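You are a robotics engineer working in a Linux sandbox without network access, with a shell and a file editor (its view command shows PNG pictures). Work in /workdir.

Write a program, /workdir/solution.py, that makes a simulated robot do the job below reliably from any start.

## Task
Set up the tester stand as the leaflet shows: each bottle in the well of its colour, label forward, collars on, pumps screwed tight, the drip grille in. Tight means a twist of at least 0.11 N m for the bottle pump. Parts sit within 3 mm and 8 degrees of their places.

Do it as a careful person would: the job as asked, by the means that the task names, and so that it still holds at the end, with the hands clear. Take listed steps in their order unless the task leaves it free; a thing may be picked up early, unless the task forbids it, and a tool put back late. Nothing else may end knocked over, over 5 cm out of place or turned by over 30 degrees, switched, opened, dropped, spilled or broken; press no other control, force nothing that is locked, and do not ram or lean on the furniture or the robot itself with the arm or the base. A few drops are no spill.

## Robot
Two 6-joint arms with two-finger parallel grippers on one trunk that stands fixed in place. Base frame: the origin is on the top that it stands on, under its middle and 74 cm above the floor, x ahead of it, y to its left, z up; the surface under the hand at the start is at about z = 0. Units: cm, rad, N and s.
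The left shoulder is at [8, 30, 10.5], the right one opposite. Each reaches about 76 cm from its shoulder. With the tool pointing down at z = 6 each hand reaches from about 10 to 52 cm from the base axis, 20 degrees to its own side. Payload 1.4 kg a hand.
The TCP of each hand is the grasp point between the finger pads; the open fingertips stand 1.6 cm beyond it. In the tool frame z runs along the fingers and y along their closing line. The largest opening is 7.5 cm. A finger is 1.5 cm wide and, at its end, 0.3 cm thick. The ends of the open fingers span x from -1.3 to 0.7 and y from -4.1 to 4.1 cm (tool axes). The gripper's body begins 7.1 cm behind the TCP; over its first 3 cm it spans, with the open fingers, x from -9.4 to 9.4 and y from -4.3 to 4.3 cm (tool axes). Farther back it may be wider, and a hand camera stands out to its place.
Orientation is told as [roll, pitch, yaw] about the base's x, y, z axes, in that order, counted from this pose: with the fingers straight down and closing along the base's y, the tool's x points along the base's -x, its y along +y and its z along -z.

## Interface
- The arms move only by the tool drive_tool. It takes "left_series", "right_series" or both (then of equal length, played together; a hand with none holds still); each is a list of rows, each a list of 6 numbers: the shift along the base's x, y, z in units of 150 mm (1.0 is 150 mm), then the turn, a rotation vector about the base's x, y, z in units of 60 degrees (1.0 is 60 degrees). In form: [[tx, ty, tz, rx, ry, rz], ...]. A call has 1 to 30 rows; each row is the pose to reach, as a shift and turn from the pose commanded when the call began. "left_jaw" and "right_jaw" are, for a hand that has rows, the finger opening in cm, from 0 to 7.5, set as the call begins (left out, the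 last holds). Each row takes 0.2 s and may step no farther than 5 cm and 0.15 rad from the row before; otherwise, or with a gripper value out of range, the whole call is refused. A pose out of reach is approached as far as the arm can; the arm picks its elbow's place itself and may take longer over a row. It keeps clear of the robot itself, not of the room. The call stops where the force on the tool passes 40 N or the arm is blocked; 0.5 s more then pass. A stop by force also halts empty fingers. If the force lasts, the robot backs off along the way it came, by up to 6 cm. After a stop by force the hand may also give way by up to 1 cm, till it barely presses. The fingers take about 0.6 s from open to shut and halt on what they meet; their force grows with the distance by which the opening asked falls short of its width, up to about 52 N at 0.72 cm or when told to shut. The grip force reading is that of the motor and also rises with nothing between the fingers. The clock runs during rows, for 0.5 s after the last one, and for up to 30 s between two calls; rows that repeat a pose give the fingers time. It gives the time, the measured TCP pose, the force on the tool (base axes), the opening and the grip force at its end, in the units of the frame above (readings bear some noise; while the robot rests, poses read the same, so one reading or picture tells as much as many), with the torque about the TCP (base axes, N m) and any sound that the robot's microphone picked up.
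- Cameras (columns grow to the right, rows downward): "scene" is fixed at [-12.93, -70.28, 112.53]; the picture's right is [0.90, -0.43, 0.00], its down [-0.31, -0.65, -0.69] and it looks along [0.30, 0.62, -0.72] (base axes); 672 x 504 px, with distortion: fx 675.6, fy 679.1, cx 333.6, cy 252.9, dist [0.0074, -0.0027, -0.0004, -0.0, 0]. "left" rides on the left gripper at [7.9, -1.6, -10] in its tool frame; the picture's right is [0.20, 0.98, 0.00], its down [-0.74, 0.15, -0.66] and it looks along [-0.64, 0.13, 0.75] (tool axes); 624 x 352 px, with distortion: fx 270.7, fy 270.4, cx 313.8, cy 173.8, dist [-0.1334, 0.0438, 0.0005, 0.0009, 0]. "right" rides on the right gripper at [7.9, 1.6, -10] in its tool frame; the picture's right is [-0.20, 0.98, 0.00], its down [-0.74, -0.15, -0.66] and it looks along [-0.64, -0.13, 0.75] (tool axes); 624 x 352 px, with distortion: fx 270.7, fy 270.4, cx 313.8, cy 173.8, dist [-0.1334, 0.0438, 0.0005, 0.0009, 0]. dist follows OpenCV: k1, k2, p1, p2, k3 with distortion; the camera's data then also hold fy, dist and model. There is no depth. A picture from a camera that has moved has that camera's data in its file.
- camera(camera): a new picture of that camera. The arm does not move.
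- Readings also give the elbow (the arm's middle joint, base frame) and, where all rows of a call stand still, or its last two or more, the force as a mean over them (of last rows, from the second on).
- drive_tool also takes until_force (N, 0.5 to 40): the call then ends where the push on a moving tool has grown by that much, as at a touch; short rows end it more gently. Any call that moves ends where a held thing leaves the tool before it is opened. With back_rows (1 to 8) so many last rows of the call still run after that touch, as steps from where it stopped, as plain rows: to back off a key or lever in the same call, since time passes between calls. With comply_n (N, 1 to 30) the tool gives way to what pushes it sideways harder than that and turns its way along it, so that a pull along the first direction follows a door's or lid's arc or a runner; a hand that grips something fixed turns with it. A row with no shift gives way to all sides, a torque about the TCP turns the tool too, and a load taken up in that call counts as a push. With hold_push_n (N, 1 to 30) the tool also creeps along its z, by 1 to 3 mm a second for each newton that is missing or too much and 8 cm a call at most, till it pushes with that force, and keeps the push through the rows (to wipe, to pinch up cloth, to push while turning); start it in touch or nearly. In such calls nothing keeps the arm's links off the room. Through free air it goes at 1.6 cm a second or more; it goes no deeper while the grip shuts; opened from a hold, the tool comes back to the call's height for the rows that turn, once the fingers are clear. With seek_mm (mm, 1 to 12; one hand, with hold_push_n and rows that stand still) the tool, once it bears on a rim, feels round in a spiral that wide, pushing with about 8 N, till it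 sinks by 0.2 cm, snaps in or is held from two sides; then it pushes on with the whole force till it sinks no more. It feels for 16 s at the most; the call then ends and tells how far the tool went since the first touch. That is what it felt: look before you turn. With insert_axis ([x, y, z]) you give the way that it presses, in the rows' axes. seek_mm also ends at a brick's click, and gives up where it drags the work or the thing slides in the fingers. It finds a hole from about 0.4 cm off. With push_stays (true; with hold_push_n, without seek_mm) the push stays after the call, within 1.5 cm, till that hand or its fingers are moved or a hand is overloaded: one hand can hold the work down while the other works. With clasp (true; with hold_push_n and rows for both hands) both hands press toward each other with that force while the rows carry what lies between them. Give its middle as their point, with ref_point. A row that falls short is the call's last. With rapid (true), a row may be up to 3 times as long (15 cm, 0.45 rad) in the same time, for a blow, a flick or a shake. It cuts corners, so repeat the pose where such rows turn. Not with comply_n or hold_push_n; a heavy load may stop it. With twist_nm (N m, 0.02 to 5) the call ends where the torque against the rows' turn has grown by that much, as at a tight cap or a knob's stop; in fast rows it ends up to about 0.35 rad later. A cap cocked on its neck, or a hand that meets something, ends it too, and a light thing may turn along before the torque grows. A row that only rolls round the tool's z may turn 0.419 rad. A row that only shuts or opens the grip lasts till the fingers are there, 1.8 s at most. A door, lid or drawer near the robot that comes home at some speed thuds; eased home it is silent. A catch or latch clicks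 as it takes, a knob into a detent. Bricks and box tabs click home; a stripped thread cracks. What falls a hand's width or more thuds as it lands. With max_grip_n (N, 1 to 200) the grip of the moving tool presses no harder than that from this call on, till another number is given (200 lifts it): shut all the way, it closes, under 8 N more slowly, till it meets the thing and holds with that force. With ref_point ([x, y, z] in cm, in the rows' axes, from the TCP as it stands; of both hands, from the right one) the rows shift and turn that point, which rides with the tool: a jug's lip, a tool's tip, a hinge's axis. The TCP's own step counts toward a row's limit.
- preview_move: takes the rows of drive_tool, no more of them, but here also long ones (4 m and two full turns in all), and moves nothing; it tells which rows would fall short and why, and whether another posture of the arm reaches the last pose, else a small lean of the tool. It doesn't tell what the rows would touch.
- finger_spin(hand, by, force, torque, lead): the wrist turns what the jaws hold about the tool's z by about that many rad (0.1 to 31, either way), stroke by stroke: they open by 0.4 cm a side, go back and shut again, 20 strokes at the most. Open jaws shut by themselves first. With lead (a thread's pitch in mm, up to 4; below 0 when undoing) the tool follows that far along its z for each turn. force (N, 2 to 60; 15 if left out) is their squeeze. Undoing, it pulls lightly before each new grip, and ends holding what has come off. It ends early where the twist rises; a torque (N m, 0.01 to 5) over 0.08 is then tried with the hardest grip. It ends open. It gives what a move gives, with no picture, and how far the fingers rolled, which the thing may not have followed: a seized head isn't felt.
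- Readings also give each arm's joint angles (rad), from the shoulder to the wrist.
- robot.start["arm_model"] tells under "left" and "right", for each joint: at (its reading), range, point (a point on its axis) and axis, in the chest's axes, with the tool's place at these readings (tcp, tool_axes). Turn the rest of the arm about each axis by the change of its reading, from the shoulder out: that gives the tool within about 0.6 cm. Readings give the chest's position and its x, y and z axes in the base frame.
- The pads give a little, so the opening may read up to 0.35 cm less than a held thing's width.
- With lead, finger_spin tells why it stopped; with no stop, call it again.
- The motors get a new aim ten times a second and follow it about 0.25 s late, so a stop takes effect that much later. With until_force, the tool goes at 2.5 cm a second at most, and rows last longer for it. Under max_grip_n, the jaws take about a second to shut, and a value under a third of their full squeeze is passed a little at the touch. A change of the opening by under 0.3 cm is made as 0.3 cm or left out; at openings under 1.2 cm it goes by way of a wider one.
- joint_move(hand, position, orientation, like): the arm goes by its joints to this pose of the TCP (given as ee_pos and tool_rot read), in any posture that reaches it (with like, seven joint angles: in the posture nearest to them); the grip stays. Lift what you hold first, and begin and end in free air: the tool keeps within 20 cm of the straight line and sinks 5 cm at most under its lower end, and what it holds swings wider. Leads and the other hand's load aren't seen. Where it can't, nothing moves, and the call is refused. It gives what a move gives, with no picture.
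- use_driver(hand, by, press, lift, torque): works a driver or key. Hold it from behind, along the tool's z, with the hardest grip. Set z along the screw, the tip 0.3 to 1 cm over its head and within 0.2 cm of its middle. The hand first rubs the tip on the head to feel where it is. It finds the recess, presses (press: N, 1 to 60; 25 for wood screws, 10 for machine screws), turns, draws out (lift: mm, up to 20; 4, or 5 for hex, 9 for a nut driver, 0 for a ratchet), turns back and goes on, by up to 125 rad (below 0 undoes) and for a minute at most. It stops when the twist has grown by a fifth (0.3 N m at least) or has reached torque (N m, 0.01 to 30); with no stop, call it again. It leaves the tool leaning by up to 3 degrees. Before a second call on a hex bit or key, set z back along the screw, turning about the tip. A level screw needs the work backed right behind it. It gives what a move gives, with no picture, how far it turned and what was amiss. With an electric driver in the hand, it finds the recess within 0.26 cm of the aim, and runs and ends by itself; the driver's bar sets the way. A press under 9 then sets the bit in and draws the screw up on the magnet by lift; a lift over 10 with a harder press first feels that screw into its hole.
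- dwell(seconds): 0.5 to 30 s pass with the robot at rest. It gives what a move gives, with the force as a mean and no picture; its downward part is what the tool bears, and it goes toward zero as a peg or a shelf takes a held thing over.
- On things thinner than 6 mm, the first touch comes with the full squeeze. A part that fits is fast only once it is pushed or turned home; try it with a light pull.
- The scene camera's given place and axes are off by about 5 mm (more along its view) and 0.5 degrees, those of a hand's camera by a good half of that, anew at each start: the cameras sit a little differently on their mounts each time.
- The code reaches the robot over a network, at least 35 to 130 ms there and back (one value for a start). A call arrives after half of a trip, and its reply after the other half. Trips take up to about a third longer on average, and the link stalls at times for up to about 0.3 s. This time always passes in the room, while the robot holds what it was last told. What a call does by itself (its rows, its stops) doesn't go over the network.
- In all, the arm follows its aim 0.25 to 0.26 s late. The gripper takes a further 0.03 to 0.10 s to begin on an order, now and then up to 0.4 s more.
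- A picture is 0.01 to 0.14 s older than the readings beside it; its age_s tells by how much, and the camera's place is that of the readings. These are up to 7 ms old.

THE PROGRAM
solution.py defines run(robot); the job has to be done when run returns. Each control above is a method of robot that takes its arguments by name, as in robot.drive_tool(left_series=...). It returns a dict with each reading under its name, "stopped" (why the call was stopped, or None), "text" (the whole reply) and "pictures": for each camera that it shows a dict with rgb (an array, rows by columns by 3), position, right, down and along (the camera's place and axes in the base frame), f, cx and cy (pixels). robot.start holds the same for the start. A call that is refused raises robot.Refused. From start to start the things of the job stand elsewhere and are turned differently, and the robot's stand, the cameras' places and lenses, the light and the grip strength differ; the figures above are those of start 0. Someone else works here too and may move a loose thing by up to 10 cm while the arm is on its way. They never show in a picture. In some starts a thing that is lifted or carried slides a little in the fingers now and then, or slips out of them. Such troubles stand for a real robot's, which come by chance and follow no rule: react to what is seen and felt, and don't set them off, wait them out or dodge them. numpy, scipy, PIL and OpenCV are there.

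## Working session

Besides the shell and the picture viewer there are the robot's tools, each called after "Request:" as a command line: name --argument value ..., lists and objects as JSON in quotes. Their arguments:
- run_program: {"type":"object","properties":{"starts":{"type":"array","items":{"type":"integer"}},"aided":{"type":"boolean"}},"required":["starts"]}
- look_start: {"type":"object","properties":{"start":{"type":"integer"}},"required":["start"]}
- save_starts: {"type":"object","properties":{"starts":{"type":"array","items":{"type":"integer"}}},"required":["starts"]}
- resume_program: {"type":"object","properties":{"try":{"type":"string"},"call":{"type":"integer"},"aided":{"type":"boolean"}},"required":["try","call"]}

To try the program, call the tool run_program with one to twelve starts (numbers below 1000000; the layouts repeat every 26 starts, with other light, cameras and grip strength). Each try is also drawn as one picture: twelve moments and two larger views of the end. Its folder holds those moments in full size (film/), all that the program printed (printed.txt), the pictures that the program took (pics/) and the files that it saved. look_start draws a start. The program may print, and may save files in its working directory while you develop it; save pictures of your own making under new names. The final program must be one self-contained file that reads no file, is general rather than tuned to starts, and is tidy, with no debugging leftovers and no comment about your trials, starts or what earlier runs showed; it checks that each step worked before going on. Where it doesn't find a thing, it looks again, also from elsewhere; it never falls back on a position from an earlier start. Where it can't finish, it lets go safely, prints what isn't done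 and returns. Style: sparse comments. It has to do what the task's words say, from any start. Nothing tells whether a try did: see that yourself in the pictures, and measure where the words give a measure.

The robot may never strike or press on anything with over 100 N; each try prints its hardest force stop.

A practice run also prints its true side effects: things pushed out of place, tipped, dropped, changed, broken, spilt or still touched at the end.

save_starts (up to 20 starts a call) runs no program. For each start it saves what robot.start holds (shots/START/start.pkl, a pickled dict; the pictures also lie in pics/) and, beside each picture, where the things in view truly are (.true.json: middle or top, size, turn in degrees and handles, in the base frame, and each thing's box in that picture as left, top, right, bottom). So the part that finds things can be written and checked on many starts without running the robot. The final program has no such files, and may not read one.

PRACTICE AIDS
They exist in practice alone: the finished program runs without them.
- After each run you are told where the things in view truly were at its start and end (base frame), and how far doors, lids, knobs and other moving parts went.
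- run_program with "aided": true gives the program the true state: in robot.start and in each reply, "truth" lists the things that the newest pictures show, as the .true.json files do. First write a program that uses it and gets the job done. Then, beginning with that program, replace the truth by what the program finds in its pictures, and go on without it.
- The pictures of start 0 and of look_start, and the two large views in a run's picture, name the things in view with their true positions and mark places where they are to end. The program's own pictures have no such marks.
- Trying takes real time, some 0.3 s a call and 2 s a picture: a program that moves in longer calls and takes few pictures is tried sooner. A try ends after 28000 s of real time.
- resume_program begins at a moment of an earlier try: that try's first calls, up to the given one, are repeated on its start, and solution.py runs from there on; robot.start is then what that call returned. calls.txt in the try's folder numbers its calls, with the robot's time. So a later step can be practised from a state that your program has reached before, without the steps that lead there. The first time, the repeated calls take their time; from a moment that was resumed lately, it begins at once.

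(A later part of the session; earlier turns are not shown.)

```bash
cd /workdir/dev; sed -n 185,315p p1.py; cat p3.py p4.py
```

```text
        offset = uv[:, None] - ends
        depth = along[:, 0] * offset[..., 1] - along[:, 1] * offset[..., 0]
        return (depth >= -margin).all(1)

    def outline(self, cloud, paint, spacing=0.4, behind=(), inside=(), hole=False, keep=None, weight=1.0):
        """The outline of a convex piece, where the pieces in behind don't cover it."""
        corners = self.hull(cloud)
        sides = np.roll(corners, -1, 0) - corners
        ends = np.cumsum(norm(sides))
        at = np.arange(0.5 * spacing, ends[-1], spacing)
        k = np.searchsorted(ends, at)
        along = unit(sides[k])
        points = corners[k] + sides[k] - along * (ends[k] - at)[:, None]
        uv = self.pixels(points)
        tangent = unit(self.pixels(points + 0.05 * along) - uv)
        normals = np.c_[tangent[:, 1], -tangent[:, 0]] * (-1 if hole else 1)
        good = np.ones(len(points), bool) if keep is None else keep(points)
        for other in behind:
            good &= ~self.within(self.hull(other), uv, 1.0)
        for other in inside:
            good &= self.within(self.hull(other), uv)
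        self.parts.append((paint, points[good], normals[good], weight))

    def line(self, start, end, inner, paint, spacing=0.4, weight=1.0):
        """A straight edge; inner is any point on its painted side."""
        start, end = np.asarray(start, float), np.asarray(end, float)
        count = max(1, round(norm(end - start) / spacing))
        points = start + (end - start) * ((np.arange(count) + 0.5) / count)[:, None]
        uv = self.pixels(points)
        tangent = unit(self.pixels(points + 0.05 * unit(end - start)) - uv)
        normals = np.c_[tangent[:, 1], -tangent[:, 0]]
        side = np.sign(np.sum(normals * (uv - self.pixels(points + 0.05 * unit(inner - points))), 1))
        self.parts.append((paint, points, normals * side[:, None], weight))

    def rectangles(self, centres, x, y, paint):
        """Level rectangles with half sizes x and y."""
        marks = np.r_[grid([-x, x], [-0.6 * y, 0, 0.6 * y], [0]), grid([0], [-y, y], [0])]
        outward = np.tile(np.r_[np.repeat([-EX, EX], 3, 0), [-EY, EY]], (len(centres), 1))
        points = (centres[:, None] + marks).reshape(-1, 3)
        uv = self.pixels(points)
        tangent = unit(self.pixels(points + 0.05 * np.cross(outward, EZ)) - uv)
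        normals = np.c_[tangent[:, 1], -tangent[:, 0]]
        normals *= np.sign(np.sum(normals * (self.pixels(points + 0.05 * outward) - uv), 1))[:, None]
        for ends in (False, True):
            pick = (outward[:, 1] != 0) == ends
            self.parts.append((paint, points[pick], normals[pick], 2.0 if ends else 0.5))

    def include(self, draw, place, weight, visible):
        """The edges of another shape that stands at that place, as far as visible(eye, points) lets them through."""
        other = Edges(self.picture, self.view @ place)
        draw(other)
        for paint, points, normals, own in other.parts:
            good = visible(self.eye, carry(place, points))
            self.parts.append((paint, carry(place, points)[good], normals[good], own * weight))

    def search(self, reach, covers=None):
        """Looks across each edge for where it is in the picture: points, normals, pixels, weights."""
        t = np.arange(-reach - 2, reach + 2.01, 0.5)
        found, self.expected, self.total = [], 0.0, 0.0
        for paint, points, normals, weight in self.parts:
            self.total += weight * len(points)
            uv = self.pixels(points)
            good = self.picture.shows(uv + 2 * normals) & self.picture.shows(uv - 2 * normals)
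            if covers and good.any():
                good &= ~covers.block(self.picture.pose[:3, 3], carry(self.picture.pose @ self.view, points))
            if not good.any():
                continue
            points, normals, uv = points[good], normals[good], uv[good]
            self.expected += weight * len(points)
            line = uv[:, None] + normals[:, None] * t[:, None]
            rgb, member = sample(self.picture.rgb, line), sample(self.picture.mask(paint), line)
            clear = self.picture.shows(line)
            slope = norm(rgb[:, 2:] - rgb[:, :-2])
            change = np.clip(member[:, :-8] - member[:, 8:], 0, 1) * (clear[:, :-8] & clear[:, 8:])
            peak = (slope[:, 3:-3] >= slope[:, 2:-4]) & (slope[:, 3:-3] >= slope[:, 4:-2])
            score = peak * change * np.sqrt(slope[:, 3:-3]) * np.exp(-0.5 * (t[4:-4] / reach) ** 2)
            k, row = score.argmax(1), np.arange(len(uv))
            before, top, after = slope[row, k + 2], slope[row, k + 3], slope[row, k + 4]
            fine = 0.25 * (after - before) / np.maximum(2 * top - before - after, 1e-6)
            sure = np.clip(2.5 * change[row, k] - 0.25, 0, 1) * np.clip(top / 0.05, 0, 1) * peak[row, k]
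            found.append((points, normals, uv + normals * (t[k + 4] + np.clip(fine, -0.5, 0.5))[:, None],
                          sure * weight))
        return [np.concatenate(column) for column in zip(*found)]


def displaced(t, d):
    """The pose shifted, and turned about its own origin, in the base's axes."""
    return pose(t[:3, 3] + d[:3], rot(d[3:]) @ t[:3, :3])


def displacement(a, b):
    turn = rotvec(b[..., :3, :3] @ np.swapaxes(a[..., :3, :3], -1, -2))
    return np.concatenate([b[..., :3, 3] - a[..., :3, 3], turn], -1)


class Fit:
    """A shape's pose, drawn to its edges in the pictures and held back by a prior."""

    def __init__(self, draw, start, pictures, spread, reaches, prior=None, covers=None):
        spread = np.asarray(spread, float)
        stiffness = np.linalg.inv(np.diag(spread ** 2) if spread.ndim == 1 else spread)
        prior = start if prior is None else prior
        self.pose = start
        for reach in reaches:
            matches, self.expected, total = [], 0.0, 0.0
            for picture in pictures:
                edges = Edges(picture, inv(picture.pose) @ self.pose)
                draw(edges)
                found = edges.search(reach, covers)
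                self.expected, total = self.expected + edges.expected, total + edges.total
                if found:
                    matches.append((picture, *found))
            for _ in range(3):
                self.information, pull, self.support = np.zeros((6, 6)), np.zeros(6), 0.0
                for picture, points, normals, targets, weights in matches:
                    lever = points @ self.pose[:3, :3].T
                    uv = picture.project(lever + self.pose[:3, 3] + 0.01 * np.eye(4)[:, None, 1:])
                    miss = np.sum((uv[0] - targets) * normals, 1)
                    slope = np.sum((uv[1:] - uv[0]) * normals, 2).T / 0.01
                    rows = np.c_[slope, np.cross(lever, slope)]
                    grain = np.maximum(0.9, 0.065 * picture.scale(lever + self.pose[:3, 3]))
                    scale = np.maximum(0.9 * grain, reach / 3)
                    trust = weights / (1 + (miss / scale) ** 2) / scale ** 2
                    self.information += rows.T @ (rows * trust[:, None])
                    pull += rows.T @ (trust * miss)
                    self.support += np.sum(weights * np.exp(-0.5 * (miss / grain) ** 2))
                off = displacement(prior, self.pose)
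                self.pose = displaced(self.pose, -np.linalg.solve(self.information + stiffness, pull + stiffness @ off))
        self.quality, self.share = self.support / max(self.expected, 1.0), self.expected / max(total, 1.0)
        self.covariance = np.linalg.inv(self.information + stiffness)
        self.strain = math.sqrt(off @ stiffness @ off)


# ---------------------------------------------------------------- calibration

class Calibration:
    """The cameras' true mounts, the joints' true zeros and the stand's place, from pictures of stand and fingers."""

    PARTS = {"left": 0, "right": 12, "scene": 24, "stand": 30}
    MOUNT = [0.17, 0.19, 0.45, 0.005, 0.005, 0.005]
    ZEROS = [0.015, 0.015, 0.025, 0.035, 0.035, 0.07]
    SPREAD = np.array((MOUNT + ZEROS) * 2 + [0.5, 0.5, 1.0, 0.009, 0.009, 0.009, 20, 20, 1])
    PLAY = np.array([0.0025, 0.001, 0.0015, 0.002, 0.004, 0.002])
    FLOOR = np.diag(np.array([0.04, 0.04, 0.04, 0.001, 0.001, 0.001]) ** 2)

    def __init__(self, given):
        self.given, self.sightings, self.origin = given, [], np.eye(4)
        self.x, self.covariance = np.zeros(33), np.diag(self.SPREAD ** 2)
        self.anchors = np.zeros(33), np.diag(self.SPREAD ** -2)

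    def mount(self, camera, x=None):
        k = self.PARTS[camera]
        return nudged(self.given[camera], (self.x if x is None else x)[k:k + 6])

    def zeros(self, hand, x=None):
        k = self.PARTS[hand] + 6
        return (self.x if x is None else x)[k:k + 6]

    def stand(self, x=None):
        return self.origin @ flat(*(self.x if x is None else x)[30:])

    def camera(self, camera, q, x=None):
        if camera == "scene":
            return self.mount(camera, x) + np.zeros(np.shape(q)[:-1] + (4, 4))
        return forward(camera, q + self.zeros(camera, x)) @ self.mount(camera, x)

    def apparent(self, camera, q, assumed, x=None):
        """Where the stand seems to be in a picture whose camera is assumed at that pose."""
        return assumed @ inv(self.camera(camera, q, x)) @ self.stand(x)

    def slopes(self, camera, q, assumed):
        here, k = self.apparent(camera, q, assumed), self.PARTS[camera]
        out = np.zeros(here.shape[:-2] + (6, 33))
        for i in [*range(k, k + (6 if camera == "scene" else 12)), 30, 31, 32]:
            out[..., i] = displacement(here, self.apparent(camera, q, assumed, self.x + 1e-4 * np.eye(33)[i])) / 1e-4
        return here, out

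    def noise(self, camera, slopes):
        if camera == "scene":
            return 4 * self.FLOOR
        joints = slopes[:, self.PARTS[camera] + 6:][:, :6] * self.PLAY
        return joints @ joints.T + self.FLOOR

    def see_fingers(self, hand, pictures):
        """Finds the camera's mount from pictures of the open, empty fingers."""
        k, given = self.PARTS[hand], self.given[hand]
        places = [picture.pose for picture in pictures]
        masks = [picture.hidden for picture in pictures]
        for picture in pictures:
            picture.pose, picture.hidden = given, np.zeros_like(picture.hidden)
        slopes = np.array([displacement(np.eye(4), given @ inv(nudged(given, 1e-4 * e))) / 1e-4 for e in np.eye(6)]).T
        spread = slopes @ np.diag(self.SPREAD[k:k + 6] ** 2) @ slopes.T
        fit = Fit(lambda edges: draw_fingers(edges, pictures[0].width), np.eye(4), pictures, spread, (16, 10, 6, 3, 2, 2))
        for picture, place, mask in zip(pictures, places, masks):
            picture.pose, picture.hidden = place, mask
        if fit.quality > 0.35:
            information = slopes.T @ fit.information @ slopes / max(1.0, fit.support / 80)
            self.anchors[0][k:k + 6] = step_between(given, inv(fit.pose) @ given)
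            self.anchors[1][k:k + 6, k:k + 6] = information + np.diag(self.SPREAD[k:k + 6] ** -2)
            self.solve()
        return fit.quality > 0.35

    def see_stand(self, picture, draw, covers=None):
        """Fits the stand in a picture, learns from it and sets the picture's pose to match."""
        camera, q = picture.camera, picture.q
        picture.pose = self.camera(camera, q)
        start, slopes = self.slopes(camera, q, picture.pose)
        noise = self.noise(camera, slopes)
        spread = slopes @ self.covariance @ slopes.T + 4 * noise
        root = np.linalg.cholesky(spread)
        marks = Stand.TAGS
        uv = picture.project(carry(start, marks))
        if not picture.shows(uv).any():
            return False
        doubt = math.sqrt(sum(np.mean(norm(picture.project(carry(displaced(start, d), marks)) - uv)[picture.shows(uv)] ** 2)
                              for d in root.T))
        reaches = [r for r in (26, 16, 10, 6) if r < 3.5 * doubt] + [4, 3, 2, 2]
        best, random = None, np.random.default_rng(0)
        for attempt in range(6 if doubt > 4 else 1):
            guess = displaced(start, root @ random.normal(size=6) * (attempt > 0))
            fit = Fit(draw, guess, [picture], spread, reaches, start, covers)
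            best = fit if best is None or fit.support > best.support else best
            if best.quality > 0.7:
                break
        if best.support < (50 if doubt > 6 else 20) or best.quality < (0.5 if doubt > 6 else 0.35) or best.strain > 5:
            return False
        blur = np.linalg.inv(best.information + 1e-3 * np.linalg.inv(spread))
        measured = displaced(start, (spread + blur) @ np.linalg.solve(spread, displacement(start, best.pose)))
        self.sightings.append((camera, q, picture.pose, measured, np.linalg.inv(blur + noise)))
        self.solve()
        picture.pose = self.stand() @ inv(best.pose) @ picture.pose
        return True

    def solve(self):
        for _ in range(2):
            centre, stiffness = self.anchors
            stiffness, pull = stiffness.copy(), stiffness @ (self.x - centre)
            for camera in ("left", "right", "scene"):
                own = [s[1:] for s in self.sightings if s[0] == camera][-1 if camera == "scene" else -60:]
                if own:
                    q, assumed, measured, weight = map(np.array, zip(*own))
                    here, slopes = self.slopes(camera, q, assumed)
                    miss = displacement(measured, here)
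                    if len(own) > 4:
                        weight = weight / (1 + np.einsum("ni,nij,nj->n", miss, weight, miss) / 25)[:, None, None]
                    stiffness += np.einsum("nia,nij,njb->ab", slopes, weight, slopes, optimize=True)
                    pull += np.einsum("nia,nij,nj->a", slopes, weight, miss)
            self.covariance = np.linalg.inv(stiffness)
            self.x = self.x - self.covariance @ pull


# ---------------------------------------------------------------- keeping clear

FAR = 4.0
MAST = np.array([(0, 0, 2, 6.0)] + [(-0.25 * z, 0, z, 4.0) for z in range(6, 60, 5)])


def distance_to(solid, points):
    d = np.abs((points - solid.frame[:3, 3]) @ solid.frame[:3, :3]) - solid.half
    x, y = d[..., 0] + solid.radius, d[..., 1] + solid.radius
    side = np.hypot(np.maximum(x, 0), np.maximum(y, 0)) + np.minimum(np.maximum(x, y), 0) - solid.radius
    return np.hypot(np.maximum(side, 0), np.maximum(d[..., 2], 0)) + np.minimum(np.maximum(side, d[..., 2]), 0)


class Room:
    """What one arm has to keep clear of: things, and the balls of the mast and the other arm."""

    def __init__(self, hand, things, balls, ground=0.0):
        self.hand, self.balls, self.ground = hand, balls, ground
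        self.solids = [(solid, thing.MARGIN) for thing in things for solid in thing.solids()]

    def gaps(self, balls):
        """For each set of balls, the least distance to anything but the table, up to FAR."""
        shape, balls = balls.shape[:-1], balls.reshape(-1, 4)
        gaps = np.full(len(balls), FAR)
        low, high = (balls[:, :3] - balls[:, 3:] - FAR).T.copy(), (balls[:, :3] + balls[:, 3:] + FAR).T.copy()

        def near(centre, size):
            a, b = centre - size, centre + size
            k = np.flatnonzero((low[2] < b[2]) & (low[1] < b[1]) & (high[1] > a[1]))
            return k[(low[0, k] < b[0]) & (high[0, k] > a[0])]

        for solid, margin in self.solids:
            k = near(solid.frame[:3, 3], np.abs(solid.frame[:3, :3]) @ solid.half)
            if len(k):
                gaps[k] = np.minimum(gaps[k], distance_to(solid, balls[k, :3]) - balls[k, 3] - margin)
        for group in self.balls:
            a, b = (group[:, :3] - group[:, 3:]).min(0), (group[:, :3] + group[:, 3:]).max(0)
            k = near((a + b) / 2, (b - a) / 2)
            if len(k):
                gaps[k] = np.minimum(gaps[k], (cdist(balls[k, :3], group[:, :3]) - group[:, 3]).min(1) - balls[k, 3])
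        return gaps.reshape(shape).min(-1)

    def clearance(self, q, at_tool, table=0.0):
        """The arm's least distance to the room and to itself; the table counts as that much farther unless it is hit."""
        if not len(q):
            return np.zeros(0)
        balls = arm_balls(self.hand, q, at_tool)
        own = sum(map(len, LINK_BALLS.values()))
        hand = balls[:, own:]
        column = np.hypot(norm(hand[..., :2] - BASES[self.hand][:2]), np.maximum(hand[..., 2] - 12, 0)) - 6.5 - hand[..., 3]
        folded = norm(hand[:, ::3, None, :3] - balls[:, None, :8, :3]) - hand[:, ::3, None, 3] - balls[:, None, :8, 3]
        tip = forward(self.hand, q)[:, None, :3, 3]
        balls[..., 3] += 0.04 * np.clip(norm(balls[..., :3] - tip) - 3, 0, 25)
        floor = (balls[:, own - 5:, 2] - balls[:, own - 5:, 3]).min(1) - self.ground
        return np.min([self.gaps(balls), floor + table * (floor > -0.05), column.min(1), folded.min((1, 2)) + 0.5], 0)


def travel(a, b):
    """Roughly how many rows it takes from one posture to another."""
    return norm((b - a) * (11, 10, 9, 7, 7, 6))


def route(room, start, goal, at_tool, pool, upright=None):
    """Postures that lead clear of the room from start to goal, high up where that is no long way round."""
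    hand = room.hand
    ends = room.clearance(np.array([start, goal]), at_tool, 0.5)

    def between(a, b):
        return a + (b - a) * np.linspace(0, 1, 3 + int(2.2 * travel(a, b)))[:, None]

    def passable(q):
        tools = forward(hand, q)
        grown = [gap - 0.25 + 0.12 * travel(end, q) for gap, end in zip(ends, (start, goal))]
        good = room.clearance(q, at_tool, 0.5) >= np.minimum(2.2, np.minimum(*grown))
        return good if upright is None else good & (tools[:, 2, :3] @ upright[0] > math.cos(upright[1]))

    raised = [end + (0, -lift, bend, pitch, 0, 0) for end in (start, goal)
              for lift, bend, pitch in ((0.12, 0, 0.1), (0.25, 0, 0.1), (0.3, -0.15, 0.1), (0.45, 0.1, 0.1), (0.5, -0.2, 0.2))]
    raised += [(a + b) / 2 for a, b in zip(raised[:5], raised[5:])]
    nearest = pool[np.argsort(travel(start, pool) + travel(goal, pool))]
    for count in (6, 60, 160):
        nodes = np.r_[raised, nearest[:3 * count:3]]
        nodes = nodes[slack(nodes) > 0.1]
        nodes = np.r_[[start, goal], nodes[passable(nodes)] if len(nodes) else nodes]
        heights = [carry(forward(hand, nodes[:, None] * share + nodes * (1 - share)), at_tool[::9, :3])[..., 2].min(-1)
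                   for share in (0.17, 0.5, 0.83)]
        cost = travel(nodes[:, None], nodes) * (1 + 0.15 * np.clip(13 - np.array(heights), 0, 13).mean(0)) + 3
        known = set()
        for _ in range(40 + count):
            before = dijkstra(cost, indices=0, return_predecessors=True)[1]
            if before[1] < 0:
                break
            way = [1]
            while way[0]:
                way.insert(0, before[way[0]])
            for a, b in zip(way, way[1:]):
                if (a, b) not in known and not passable(between(nodes[a], nodes[b])).all():
                    cost[a, b] = cost[b, a] = np.inf
                    break
                known.add((a, b))
            else:
                return nodes[way[1:]]
    return None


# ---------------------------------------------------------------- driving an arm

class Trouble(Exception):
    """A step did not work; it is looked at and tried anew."""


class HemmedIn(Trouble):
    def __init__(self, arm):
        super().__init__(f"the {arm.hand} arm finds no free way")
        self.arm = arm


class Arm:
    """Joint angles are true ones unless they are called readings; the aim is what the motors are reckoned to be told."""

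    def __init__(self, robot, hand, calibration):
        self.robot, self.hand, self.calibration = robot, hand, calibration
        self.read(robot.start)
        self.aim, self.lost, self.sharp, self.setbacks = self.reading.copy(), True, 1.0, 0
        self.load, self.grip, self.seized, self.error, self.parked = None, np.eye(4), np.eye(4), np.eye(4), False

    def read(self, reply):
        self.reply, hand = reply, self.hand
        self.shown = pose(reply[hand + "_ee_pos"], Rotation.from_euler("xyz", reply[hand + "_tool_rot"]).as_matrix() @ TOOL_DOWN)
        self.reading = inverse(hand, self.shown)[0]
        joints = joints_read(hand, reply[hand + "_joint angles"])
        if np.abs(self.reading - joints).max() > 0.02:
            self.reading = joints
        self.width = reply[hand + "_gripper_width"]

    @property
    def zeros(self):
        return self.calibration.zeros(self.hand)

    @property
    def q(self):
        return self.reading + self.zeros

    @property
    def tool(self):
        return self.error @ forward(self.hand, self.q)

    def solve(self, tools):
        return inverse(self.hand, tools, self.zeros)

    def balls(self, width=None):
        balls = gripper_balls(self.hand, self.width if width is None else width)
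        if self.load is None:
            return balls
        return np.r_[balls, np.c_[carry(self.grip, self.load.skin), np.zeros(len(self.load.skin))]]

    def friction(self, q):
        """How far each joint stays behind its aim; the shoulder's share grows with the weight that it bears."""
        frames = links(self.hand, q)
        lever = sum(share * norm(frames[k][..., :2, 3] - BASES[self.hand][:2]) for k, share in ((2, 0.18), (3, 0.36), (5, 0.36), (6, 0.1)))
        out = np.tile([0.0055, 0, 0.014, 0.0125, 0.0145, 0.012], (len(q), 1))
        out[:, 1] = 0.0008 * np.maximum(lever - 4, 6)
        return out

    def send(self, aims, jaw=None, **options):
        aims = list(np.clip(aims, LOWER + 0.003, UPPER - 0.003))
        chain, k = [self.aim] + aims, 0
        while k < len(chain) - 1:
            step = displacement(*forward(self.hand, chain[k:k + 2]))
            if norm(step[:3]) > 4.9 or norm(step[3:]) > 0.147:
                chain.insert(k + 1, (chain[k] + chain[k + 1]) / 2)
            else:
                k += 1
        if jaw is not None:
            options[self.hand + "_jaw"] = float(np.clip(jaw, 0, 7.5))
        for part in np.array_split(chain[1:], (len(chain) + 28) // 30):
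            rows = displacement(forward(self.hand, self.aim), forward(self.hand, part)) / np.repeat([15, PI / 3], 3)
            self.read(self.robot.drive_tool(**{self.hand + "_series": rows.tolist()}, **options))
            self.aim = part[-1]
            if self.reply["stopped"]:
                self.aim, self.lost = self.reading.copy(), True
                return self.reply["stopped"]
        return None

    def lead(self, path):
        """The aims for a path of postures: past each by what the joints' friction takes."""
        path = np.array(path) - self.zeros
        senses, sense = [], np.zeros(6)
        for step in np.diff(np.r_[[self.reading], path], axis=0):
            sense = np.where(np.abs(step) > 0.0012 / min(len(path), 4), np.sign(step), sense)
            senses.append(sense)
        return path + self.friction(path) * np.array(senses), sense

    def follow(self, path, free=True, **options):
        """Drives through postures, one a row; in free air, where it ends tells what the aim truly is."""
        aims, sense = self.lead(path)
        stopped = self.send(np.r_[aims, aims[-1:]], **options)
        if stopped:
            raise Trouble(f"the {self.hand} arm was stopped: {stopped}")
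        if free:
            lag, friction = self.aim - self.reading, self.friction(self.reading[None])[0]
            short = np.where(sense != 0, lag - friction * sense, lag - np.clip(lag, -friction, friction))
            self.aim = self.aim - short * np.where(self.lost | (np.abs(short) > 0.011), 0.9, 0.45)
            self.lost = False

    def glide(self, postures, pace=1.0, **options):
        path = [self.q]
        for q in postures:
            tools = forward(self.hand, path[-1] + (q - path[-1]) * np.linspace(0, 1, 9)[:, None])
            steps = displacement(tools[:-1], tools[1:])
            rows = 8 * max(norm(steps[:, :3]).max() / 4.6, norm(steps[:, 3:]).max() / 0.138)
            rows = max(rows, np.abs(q - path[-1]).max() / 0.2) / pace
            path += list(np.linspace(path[-1], q, 2 + int(rows))[1:]) + [q]
        self.follow(path[1:-1], **options)

    def line(self, tool, speed=8.0, **options):
        """Drives straight to a pose of the tool, at that many cm a second."""
        step = displacement(self.tool, tool)
        rows = 1 + int(5 * max(norm(step[:3]), 20 * norm(step[3:])) / speed)
        path, margin = self.solve(inv(self.error) @ blend(self.tool, tool, np.arange(1, rows + 1) / rows))
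        if margin.min() < -0.03:
            raise Trouble(f"the {self.hand} arm can't reach so far")
        self.follow(path, **options)

    def miss(self, tool, marks, weights=(1, 1, 0.4)):
        """How far the worst of some points of the tool is from where that pose has it."""
        return norm((carry(self.tool, marks) - carry(tool, marks)) * weights).max()

    def settle(self, tool, within, marks=np.outer([-3, 1], EZ), weights=(1, 1, 0.4)):
        for _ in range(4):
            if self.miss(tool, marks, weights) < within:
                break
            self.line(tool)

    def jaws(self, width, force=200):
        if self.send([self.aim], width, max_grip_n=force):
            raise Trouble(f"the {self.hand} fingers were stopped")

    def let_go(self, width):
        self.jaws(width)
        self.aim, self.lost, self.load = self.reading.copy(), True, None
```

```bash
cd /workdir/dev; cat p5.py p6.py
```

```text
# ---------------------------------------------------------------- spotting things in a picture

AREA = np.array([(-35, -95), (90, 95)])


def fit_thing(thing, picture, starts, spread, reach, covers=None, prior=None):
    """The best fit from several starts; reach is how far off, in cm, the nearest start may be."""
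    def fit(start, pixels):
        return Fit(thing.draw, start, [picture], spread, pixels, start if prior is None else prior, covers)

    def merit(fit):
        return fit.support * math.sqrt(fit.quality) * thing.odds(fit.pose) - 0.5 * fit.strain ** 2

    first = float(np.clip(round(reach * picture.scale(starts[0][:3, 3])), 2, min(24, thing.FINEST)))
    rough = [r for r in (first, round(first / 2), round(first / 4)) if r > 3] + [min(first, 3)]
    best = max((fit(start, rough) for start in starts), key=merit)
    if prior is None and best.quality > 0.25:
        best = max([best] + [fit(other, rough[-3:]) for other in thing.variants(best.pose)], key=merit)
    best = fit(best.pose, (2, 2))
    if isinstance(thing, Grille):
        shift = count_slots(picture, best.pose, covers) or 0
        best.pose = best.pose @ pose(shift * (prior is None or abs(shift) < 3) * EX)
    return best


def blobs(picture, paint, free, z, areas):
    """Patches of a paint whose size would be within areas (square cm) at the height z: their middle pixels."""
    mask = ((picture.mask(paint) > 0.5) & free).astype(np.uint8)
    found = []
    for contour in cv2.findContours(cv2.morphologyEx(mask, cv2.MORPH_CLOSE, np.ones((3, 3))), cv2.RETR_EXTERNAL, cv2.CHAIN_APPROX_SIMPLE)[0]:
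        moments = cv2.moments(cv2.convexHull(contour))
        if moments["m00"] >= 6:
            uv = np.array([moments["m10"], moments["m01"]]) / moments["m00"]
            area = moments["m00"] / picture.scale(picture.on_level(uv, z)[0]) ** 2
            if areas[0] < area < areas[1]:
                found.append((area, uv))
    return [uv for _, uv in sorted(found, key=lambda item: -item[0])]


def guess_stands(picture):
    """The stand's likeliest places, by its purple top and its row of tags."""
    xs, ys, offsets = np.arange(-5, 80, 0.5), np.arange(-70, 70, 0.5), np.arange(-19, 19.1, 0.5)
    uv = picture.project(grid(xs, ys, [Stand.TOP])).reshape(len(xs), len(ys), 2)
    purple, tags = sample(picture.mask("purple"), uv), sample(picture.mask("tag"), uv)
    top = np.where(picture.shows(uv), np.maximum(purple, tags) - 0.4, 0).astype(np.float32)
    found = []
    for yaw in np.arange(-177, 0, 3) * DEG:
        x, y = (grid(offsets, offsets) @ rot(EZ * yaw)[:2, :2]).T.reshape(2, len(offsets), -1)
        inside = (np.abs(x) < Stand.LENGTH) & (np.abs(y) < Stand.DEPTH)
        tag = inside & (np.abs(x % 8.2 - 4.1) < 2.3) & (np.abs(y - Stand.TAGS[0, 1]) < 0.5)
        score = cv2.filter2D(top, -1, 1.0 * inside) + cv2.filter2D(tags, -1, 6.0 * tag - 0.7 * inside)
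        i, j = np.unravel_index(score.argmax(), score.shape)
        found.append((score[i, j], flat(xs[i], ys[j], yaw)))
    return [place for _, place in sorted(found, key=lambda item: -item[0])[:3]]


def guess_bottles(picture, free, colour, floors):
    """Patches of the colour, each as a bottle that stands and as one that lies or leans."""
    turn, slope, level = grid(np.arange(24) * PI / 12, np.array([-15, 0, 15, 35, 55]) * DEG, [0, Stand.TOP]).T
    axes = rot(np.outer(turn, EZ)) @ rot(np.outer(PI / 2 - slope, EX))
    inner = np.r_[grid([-1.6, 1.6], [-1.2, 1.2], [0.4, 2, 5, 8.3]), grid([0], [0], [9.5, 10.2, 11, 11])]
    paint = cv2.morphologyEx(picture.mask("any " + colour), cv2.MORPH_CLOSE, np.ones((5, 5)))
    for uv in blobs(picture, colour, free, 5.5, (4, 90)):
        yield [flat(*picture.on_level(uv, z)[0, :2], yaw) for z in (5, 3, 7.5) for yaw in np.arange(3) * PI / 3], Bottle.SPREAD
        middles = picture.on_level(np.tile(uv, (len(turn), 1)), 2 + 4 * np.abs(np.sin(slope)) + level)
        places = pose(middles, axes) @ pose(-4.8 * EZ)
        scores = sample(paint, picture.project(carry(places, inner))).mean(1) - 0.15 * np.abs(slope) - 0.02 * level
        yield [places[k] @ flat(0, 0, yaw) for k in np.argsort(-scores)[:7] for yaw in (0, PI / 2)], (2, 2, 1.2, 0.2, 0.2, 0.2)


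def guess_collars(picture, free, colour, floors):
    for uv in blobs(picture, "yellow", free, 0.5, (0.6, 30)):
        yield [pose(spot + shift - 0.6 * EZ) for spot in floors(picture, uv, 0.6)
               for shift in np.r_[[0 * EX], circle(1.3, 0, 4)]], Collar.SPREAD


def pump_attitudes(turns, slopes, rolls):
    """A pump's axes when its tube points that way and rises by slope, its spout rolled from straight down."""
    turn, slope, roll = grid(turns, slopes, rolls).T
    return rot(np.outer(turn, EZ)) @ rot(np.outer(-PI / 2 - slope, EY)) @ rot(np.outer(roll + PI, EZ))


def from_above(picture, step, z):
    """A grid over the table, and its pixels."""
    xs, ys = (np.arange(*ends, step) for ends in AREA.T)
    return xs, ys, picture.project(grid(xs, ys, [z])).reshape(len(xs), len(ys), 2)


def guess_pumps(picture, free, colour, floors):
    """Black lumps of a pump head's size, each with the attitudes that best explain a white tube."""
    xs, ys, uv = from_above(picture, 0.4, 1.6)
    black = sample(cv2.morphologyEx(picture.mask("black"), cv2.MORPH_CLOSE, np.ones((3, 3))) * free, uv)
    lumps = cv2.GaussianBlur(black, (0, 0), 2.4) - 0.9 * cv2.GaussianBlur(black, (0, 0), 7)
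    i, j = np.nonzero((lumps >= cv2.dilate(lumps, np.ones((7, 7)))) & (lumps > 0.2))
    slopes = np.array([3.5, -22, -10, 18, 33]) * DEG
    axes = pump_attitudes(np.arange(72) * 5 * DEG, slopes, [0])
    level, tube = np.arange(len(axes)) % len(slopes) == 0, np.outer(np.linspace(2.6, 8.8, 12), -EZ)
    white = cv2.dilate(picture.mask("white"), np.ones((3, 3))) * free
    for k in np.argsort(-lumps[i, j])[:14]:
        starts = []
        for middle in floors(picture, uv[i[k], j[k]], 1.6):
            across = axes_from(middle - picture.pose[:3, 3], EX + 0.3 * EY)
            middles = middle + np.r_[[0 * EX], circle(0.5, 0, 6), circle(1, 0, 8)] @ across.T
            scores = sample(white, picture.project(carry(pose(middles[:, None], axes), tube))).mean(-1)
            scores -= 0.12 * norm(middles - middle)[:, None]
            if scores.max() > 0.2 or lumps[i[k], j[k]] > 0.4:
                best = [np.unravel_index((scores - 9 * skip).argmax(), scores.shape) for skip in (~level, level)]
                starts += [pose(middles[m], axes[n]) @ flat(0, 0, roll, -2.0) for m, n in best for roll in (-1.35, 1.35)]
        if starts:
            yield starts, Pump.SPREAD


def slot_contrast(picture, places, slots, rows):
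    """For each place, slot and group of rows, how much darker the slot is than the bars beside it; nan out of view."""
    uv = picture.project(carry(places, grid(np.r_[slots - 0.5, slots[-1] + 0.5, slots], np.ravel(rows), [Grille.TOP])))
    shade = np.where(picture.shows(uv), sample(picture.mask("shade"), uv), np.nan)
    bars, gaps = np.split(shade.reshape(len(places), -1, *np.shape(rows)).mean(3), [len(slots) + 1], 1)
    return gaps - np.maximum(bars[:, 1:], bars[:, :-1])


def best_run(gains, reach):
    """The row of gains, and the shift along it, at which a grille's slots gain most."""
    sums = np.lib.stride_tricks.sliding_window_view(np.nan_to_num(gains), len(Grille.SLOTS), axis=1).sum(2)
    row, shift = np.unravel_index((sums - 0.003 * np.abs(np.arange(-reach, reach + 1))).argmax(), sums.shape)
    return row, shift - reach


def strip_contrast(picture, place, slots):
    """For each slot, how much the bars on both sides of it differ in tone from the ground beside the grille."""
    bars = np.r_[slots - 0.5, slots[-1] + 0.5]
    uv = picture.project(carry(place, grid(bars, np.r_[-3.4:-2.7:0.3, -0.8:0.9:0.8, 2.8:3.5:0.3], [Grille.TOP])))
    tones = np.where(picture.shows(uv)[:, None], np.log(sample(picture.rgb, uv) + 0.05), np.nan).reshape(len(bars), 3, 3, 3).mean(2)
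    apart = np.fmin(norm(tones[:, 1] - tones[:, 0]), norm(tones[:, 1] - tones[:, 2]))
    return np.minimum(apart[1:], apart[:-1])


def count_slots(picture, place, covers):
    """How many slots farther on the grille truly lies, or None where neither of its ends is plain to see."""
    slots, eye = np.arange(-36.0, 37), point(inv(place), picture.pose[:3, 3])
    contrast, apart = slot_contrast(picture, place[None], slots, [np.linspace(-1, 1, 7)])[0, :, 0], strip_contrast(picture, place, slots)
    covered = covers.block(picture.pose[:3, 3], carry(place, grid(slots, [0], [Grille.TOP])))
    contrast[covered] = apart[covered] = np.nan
    shares = np.clip(contrast / ndimage.maximum_filter1d(np.maximum(np.nan_to_num(contrast), 0.08), 5), 0, 1)
    beyond = (slots * (slots - eye[0]) > 0) * np.nan_to_num(apart)
    shares = np.maximum(shares, np.where(np.abs(slots) < 17, beyond / np.maximum(ndimage.maximum_filter1d(beyond, 5), 0.7), 0))
    shift = best_run(np.minimum(shares[None, 3:-3], 0.7) - 0.35, 20)[1]
    for side in (-1, 1):
        last = 36 + shift + 13 * side
        inner, outer = last - side * np.arange(3), last + side * np.arange(1, 3)
        pitch = norm(np.diff(picture.project(carry(place, grid(slots[last] + (-0.5, 0.5), [0], [Grille.TOP]))), axis=0))
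        striped = contrast[inner].min() > 0.13 and contrast[outer].max() < 0.25 * contrast[inner].min() and not beyond[outer].min() > 0.5
        toned = beyond[inner].min() > 0.4 and apart[outer].max() < 0.4 * beyond[inner].min() and contrast[outer].max() < 0.08
        if (striped and pitch > 3.8) or (toned and pitch > 2.8):
            return shift
    return None


def align_grille(picture, place, sideways=0.3, turn=0.025, lengthwise=0, depth=1.2):
    """The place near a guess at which a grille's slots match the picture best."""
    phases, slots = np.arange(-0.4, 0.5, 0.2), np.arange(-13.0 - lengthwise, 14 + lengthwise)

    def best(steps, rows):
        places = place @ pose(steps[:, :3] + Grille.TOP * EZ, rot(steps[:, 3:])) @ pose(-Grille.TOP * EZ)
        gains = np.sqrt(np.clip(slot_contrast(picture, places, slots, rows), 0, 0.5)).mean(2) - 0.2
        k, shift = best_run(gains - 0.004 * norm(steps * (1, 1, 1, 15, 15, 15))[:, None], lengthwise)
        return places[k] @ pose(shift * EX)

    def in_plane(side, angle):
        return grid(phases, np.arange(-side, side + 0.01, 0.15 + 0.15 * (side > 0.5)), [0], [0], [0], np.linspace(-angle, angle, 7))

    place = best(in_plane(sideways, turn), [[-1.3], [0], [1.3]])
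    toward = unit(point(inv(place), picture.pose[:3, 3]) * (0, 1, 1) - Grille.TOP * EZ)
    along, nearer, pitch = grid(phases, np.arange(-depth, depth + 0.01, 0.15), np.arange(-0.047 * depth, 0.05 * depth, 0.007)).T
    place = best(np.c_[np.outer(along, EX) + np.outer(nearer, toward), np.outer(pitch, np.cross(EX, toward))], [[-0.5, 0.5]])
    return best(in_plane(0.3, 0.025), [[-1.3], [0], [1.3]])


def guess_grilles(picture, free, colour, floors):
    """Stretches that are striped at the pitch of a grille's slots, each as a grille that lies level and as one that may not."""
    offsets, turns = grid(*[np.arange(-11.5, 12) / 4] * 2), np.arange(36) * PI / 36
    waves = (np.exp(2j * PI * offsets @ [np.cos(turns), np.sin(turns)]) * (norm(offsets) < 3)[:, None]).astype(np.complex64)
    found = []
    for level in (0.0, Stand.TOP - 0.3):
        xs, ys, uv = from_above(picture, 0.25, level + Grille.TOP)
        shade, valid = sample(picture.mask("shade"), uv), sample(free.astype(np.float32), uv) > 0.99
        ripple = np.clip(shade - cv2.GaussianBlur(shade, (0, 0), 2), -0.12, 0.12) * cv2.erode(valid.astype(np.uint8), np.ones((5, 5)))
        windows = np.lib.stride_tricks.sliding_window_view(ripple, (24, 24))[::6, ::6]
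        i, j = np.nonzero(valid[12::6, 12::6][:windows.shape[0], :windows.shape[1]])
        strength = np.abs(windows[i, j].reshape(-1, 576) @ waves)
        found += [(strength[k].max(), flat(xs[6 * i[k] + 12], ys[6 * j[k] + 12], turns[strength[k].argmax()], level))
                  for k in (np.argsort(-strength.max(1))[:30] if len(i) else ()) if strength[k].max() > 2.5]
    taken = []
    for _, place in sorted(found, key=lambda item: -item[0]):
        middle = point(place, Grille.TOP * EZ)
        fitting = any(abs(spot[2] - middle[2]) < 1 for spot in floors(picture, picture.project(middle), Grille.TOP))
        if fitting and len(taken) < 3 and all(norm(middle - other) > 14 or middle[2] != other[2] for other in taken):
            taken.append(middle)
            place = align_grille(picture, place, 1.8, 0.1, 15)
            yield [place], Grille.SPREAD
            if len(taken) == 1 and picture.scale(middle) > 7:
                yield [align_grille(picture, place, 0.6, 0.05, 4, 3.3)], (0.4, 0.4, 0.6, 0.15, 0.15, 0.05)


GUESSES = {Bottle: guess_bottles, Collar: guess_collars, Pump: guess_pumps, Grille: guess_grilles}


def label_evidence(picture, bottle, covers):
    """Above 0 where the picture shows the label on the side where it should be, below 0 on the other side."""
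    evidence = 0.0
    for side in (-1, 1):
        marks = carry(bottle.pose, grid(np.linspace(-1.3, 1.3, 5), [1.8 * side], np.linspace(4.2, 7.7, 6)))
        facing = side * bottle.pose[:3, 1] @ unit(picture.pose[:3, 3] - marks.mean(0))
        uv = picture.project(marks)
        top = picture.project(carry(bottle.pose, grid([-1.4, 0, 1.4], [1.6 * side], [8.7])))
        seen = picture.shows(uv) & ~covers.block(picture.pose[:3, 3], marks)
        if facing > 0.2 and seen.mean() > 0.6 and picture.shows(top).any():
            hue = (PAINTS[bottle.colour][0]) * DEG
            angle, saturation = picture.chroma
            tint = (saturation * np.cos(angle * DEG - hue)).astype(np.float32)
            share = np.median(sample(tint, uv[seen])) / max(sample(tint, top[picture.shows(top)]).max(), 0.1)
            evidence += side * np.clip(share - 0.42, -0.3, 0.3) * min(facing, 0.6) * min(picture.scale(marks[0]), 12)
    return evidence


# ---------------------------------------------------------------- the robot in its room

def posture_pool(hand, count=2500):
    """Postures spread over the space above the table, with the tool between straight down and level."""
    random = np.random.default_rng(1)
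    swing, out, z, turn = (random.uniform(*ends, 12 * count) for ends in ((-2.4, 2.4), (12, 62), (14, 36), (-2.1, 2.1)))
    swing *= np.where(np.arange(len(swing)) % 2, 1.0, 0.6)
    lean = np.c_[random.normal(0, 0.35, len(z)), -random.uniform(-0.45, 1.15, len(z)), 0 * z]
    tools = hinge(2, swing, BASES[hand] * (1, 1, 0)) @ pose(np.c_[out, 0 * z, z], rot(lean) @ leaning(turn, 0 * z))
    q, margin = inverse(hand, tools)
    return q[margin > 0.14][:count]


PADS = np.array([0.05, 0, 0.7])


def has_flats(thing, grip):
    """Whether the pads lie on flat sides of the thing, not on a round part."""
    return isinstance(thing, Grille) or (isinstance(thing, Bottle) and point(inv(grip), PADS)[2] < Bottle.SHOULDER)


def squeezed(thing, grip):
    """The thing's pose in the tool's frame once the pads have centred it and squared it up."""
    closing = grip[1, :3] * (1, 1, 0)
    closing = closing * (np.abs(closing) == np.abs(closing).max()) if has_flats(thing, grip) else closing
    grip = turned(grip, np.cross(grip[:3, :3] @ unit(closing), EY), PADS)
    return shifted(grip, -grip[1, 3] * EY)


def in_grip(thing, tool, grip, slide):
    """How a held thing may lie otherwise than thought: it slides along the pads, swings between them, spins."""
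    place = tool @ grip
    arm = place[:3, 3] - point(tool, PADS)
    skew = 0.008 + 0.08 * slide * isinstance(thing, Pump)
    sizes = np.array([slide, 0.05, slide, skew, 0.25 * slide, skew])
    spin = 0 if has_flats(thing, grip) or isinstance(thing, Collar) else 0.03 + 0.2 * slide
    ways = [np.r_[axis, 0, 0, 0] for axis in tool[:3, :3].T] + [np.r_[np.cross(axis, arm), axis] for axis in tool[:3, :3].T]
    ways = np.c_[np.array(ways).T * sizes, np.r_[0, 0, 0, spin * place[:3, 2]]]
    return ways @ ways.T


class Rig:
    """The arms and cameras, and what is known of the things round them."""

    def __init__(self, robot):
        self.robot, self.calibration = robot, Calibration({})
        self.arms = {hand: Arm(robot, hand, self.calibration) for hand in HANDS}
        self.pools = {hand: posture_pool(hand) for hand in HANDS}
        self.stand, self.fixtures, self.things = None, [], []
        for camera, data in robot.start["pictures"].items():
            mount = Picture(data).given
            self.calibration.given[camera] = inv(self.arms[camera].shown) @ mount if camera in HANDS else mount

    def other(self, arm):
        return self.arms["right" if arm.hand == "left" else "left"]

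    def standing(self, *without):
        held = [arm.load for arm in self.arms.values()]
        return [t for t in [self.stand] + self.fixtures + self.things if t and t not in held and t not in without]

    def room(self, arm, *without, alone=False):
        other = self.other(arm)
        balls = [MAST, np.array([(*BASES[other.hand][:2], z, 6.5) for z in (3, 11)])]
        if not alone:
            balls.append(arm_balls(other.hand, other.q, other.balls()[::2] + (0, 0, 0, 1.2)))
        all_bottles_known = sum(isinstance(thing, Bottle) and thing.merit > 1 for thing in self.things) == len(COLOURS)
        return Room(arm.hand, self.standing(*without), balls, 0.0 if all_bottles_known or alone else 10.3)

    def covers(self, *without):
        held = [s for arm in self.arms.values() if arm.load and arm.load not in without for s in arm.load.solids(arm.tool @ arm.grip)]
        return Covers([s for thing in self.standing(*without) if thing.sure for s in thing.solids()] + held)

    def develop(self, camera, data):
        picture, arm = Picture(data, camera), self.arms.get(camera)
        if arm:
            reading, _ = inverse(camera, picture.given @ inv(self.calibration.given[camera]))
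            arm.reading = reading if np.abs(reading - arm.reading).max() < 0.02 else arm.reading
            picture.q, picture.width, picture.pose = arm.reading, arm.width, self.calibration.mount(camera)
            for cloud in finger_clouds(arm.width):
                picture.hide(cloud, 3)
            picture.hidden[296:] = picture.hidden[282:, 170:450] = 1
        picture.pose = self.calibration.camera(camera, picture.q)
        picture.hide_balls(MAST, 1)
        for each in self.arms.values():
            picture.hide(corners(block(5, 5, 0, 11, 5, flat(*BASES[each.hand][:2]))), 1)
            balls = arm_balls(each.hand, each.q, gripper_balls(each.hand, each.width)[-24:])
            picture.hide_balls(balls[:8] if each is arm else balls, 2)
            if each is not arm:
                for cloud in finger_clouds(each.width):
                    picture.hide(carry(each.tool, cloud), 4)
        return picture

    def offset_of(self, bottle, picture, spread):
        """How far off its place a seated bottle's neck seems in the picture, going by its neighbours and the collars too."""
        parts = [(part, self.covers(part)) for part in self.standing()
                 if part.seated and isinstance(part, (Bottle, Collar)) and picture.shows(picture.project(carry(part.pose, part.skin))).any()]
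        neck = bottle.pose @ pose(10.5 * EZ)

        def draw(edges):
            for part, covers in parts:
                edges.include(part.draw, inv(neck) @ part.pose, 1.0 if part is bottle else 0.4,
                              lambda eye, points: ~covers.block(point(neck, eye), carry(neck, points)))

        best = None
        for start in shifted(neck, np.outer([0, 1, -1], 1.2 * spread * EZ)):
            fit = Fit(draw, start, [picture], np.repeat([spread, 0.005], 3), (9, 5, 3, 2, 2), neck)
            best = fit if best is None or fit.support > 1.05 * best.support else best
            if best.quality > 0.7:
                break
        return (best.pose - neck)[:3, 3] * (best.quality > 0.35 and best.support > 12)

    def look(self, camera, bottle=None):
        """A new picture; where it shows the stand, or that seated bottle, it tells where the camera and its hand truly are."""
        picture, arm = self.develop(camera, self.robot.camera(camera=camera)["pictures"][camera]), self.arms.get(camera)
        placed = self.stand and self.calibration.see_stand(picture, self.stand.draw, self.covers(self.stand))
        if placed:
            shift, self.stand.pose = self.calibration.stand() @ inv(self.stand.pose), self.calibration.stand()
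            for thing in self.standing(self.stand):
                thing.pose = shift @ thing.pose
        if arm:
            picture.pose = picture.pose if placed else arm.error @ picture.pose
            if bottle:
                picture.pose = shifted(picture.pose, -self.offset_of(bottle, picture, 0.15 if placed else 0.35))
            picture.tool = picture.pose @ inv(self.calibration.mount(camera))
            arm.error = picture.tool @ inv(forward(camera, arm.q))
        return picture

    def see_load(self, arm, picture):
        """Finds how the held thing lies in the hand, where it may have slid or swung; tells whether it was seen there."""
        thing, tool, covers = arm.load, picture.tool, self.covers(arm.load)
        thing.pose = tool @ arm.grip

        def fit(grip, slide, reaches):
            return Fit(thing.draw, tool @ grip, [picture], in_grip(thing, tool, grip, slide), np.minimum(reaches, thing.FINEST), covers=covers)

        best, starts = fit(arm.seized, 0.07, (4, 3, 2, 2)), [arm.seized]
        if best.quality < 0.85 * arm.sharp:
            swing, down = min(0.45, 3 / norm(thing.skin).max()), -tool[2, :3] * (1, 0, 1)
            starts = [shifted(turned(arm.seized, swing * share * EY, PADS), slide * down)
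                      for share, slide in grid([-1, -0.5, 0, 0.5, 1], [0, 0.7, 1.5][:2 + isinstance(thing, Bottle)])]
            if isinstance(thing, Grille):
                starts = [squeezed(thing, inv(tool) @ align_grille(picture, tool @ start)) for start in starts[::2]]
        other = max((fit(start, 0.35, (12, 7, 4, 3, 2)) for start in starts), key=lambda fit: fit.support)
        moved = other.support > 1.1 * best.support + 2 and other.quality > 0.4
        if moved:
            best, grip = other, inv(tool) @ other.pose
            arm.seized = grip if isinstance(thing, Pump) else squeezed(thing, grip)
        seen = best.quality > 0.3 and best.support > 8
        if seen and isinstance(thing, Grille):
            shift = pose((count_slots(picture, best.pose, covers) or 0) * EX)
            if abs(shift[0, 3]) < 3:
                best.pose, arm.seized = best.pose @ shift, arm.seized @ shift
        if seen:
            arm.grip, arm.sharp = inv(tool) @ best.pose, best.quality if moved else max(best.quality, 0.9 * arm.sharp)
        thing.pose = tool @ arm.grip
        return seen

    def go(self, arm, goal, jaw=None, upright=None):
        """Takes the arm to a posture, clear of everything, with the other arm out of the way."""
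        self.park(self.other(arm))
        self.steer(arm, goal, jaw, upright)

    def steer(self, arm, goal, jaw=None, upright=None):
        balls = arm.balls() if jaw is None or abs(jaw - arm.width) < 1 else np.r_[finger_balls(jaw)[::2], arm.balls()]
        way = route(self.room(arm), arm.q, goal, balls, self.pools[arm.hand], upright)
        if way is None:
            raise HemmedIn(arm)
        arm.error, arm.parked = np.eye(4), False
        arm.glide(way, jaw=jaw)

    def resting(self, arm, swing):
        outward = hinge(2, swing * np.sign(BASES[arm.hand][1]), BASES[arm.hand] * (1, 1, 0))
        return arm.solve(outward @ pose((25, 0, 21), leaning([0], [0.3])[0]))[0]

    def park(self, arm):
        if not arm.parked:
            postures = np.array([self.resting(arm, swing) for swing in (0.8, 1.2, 0.4, 1.6)])
            self.steer(arm, postures[self.room(arm).clearance(postures, arm.balls()).round(1).argmax()])
            arm.parked = True
```

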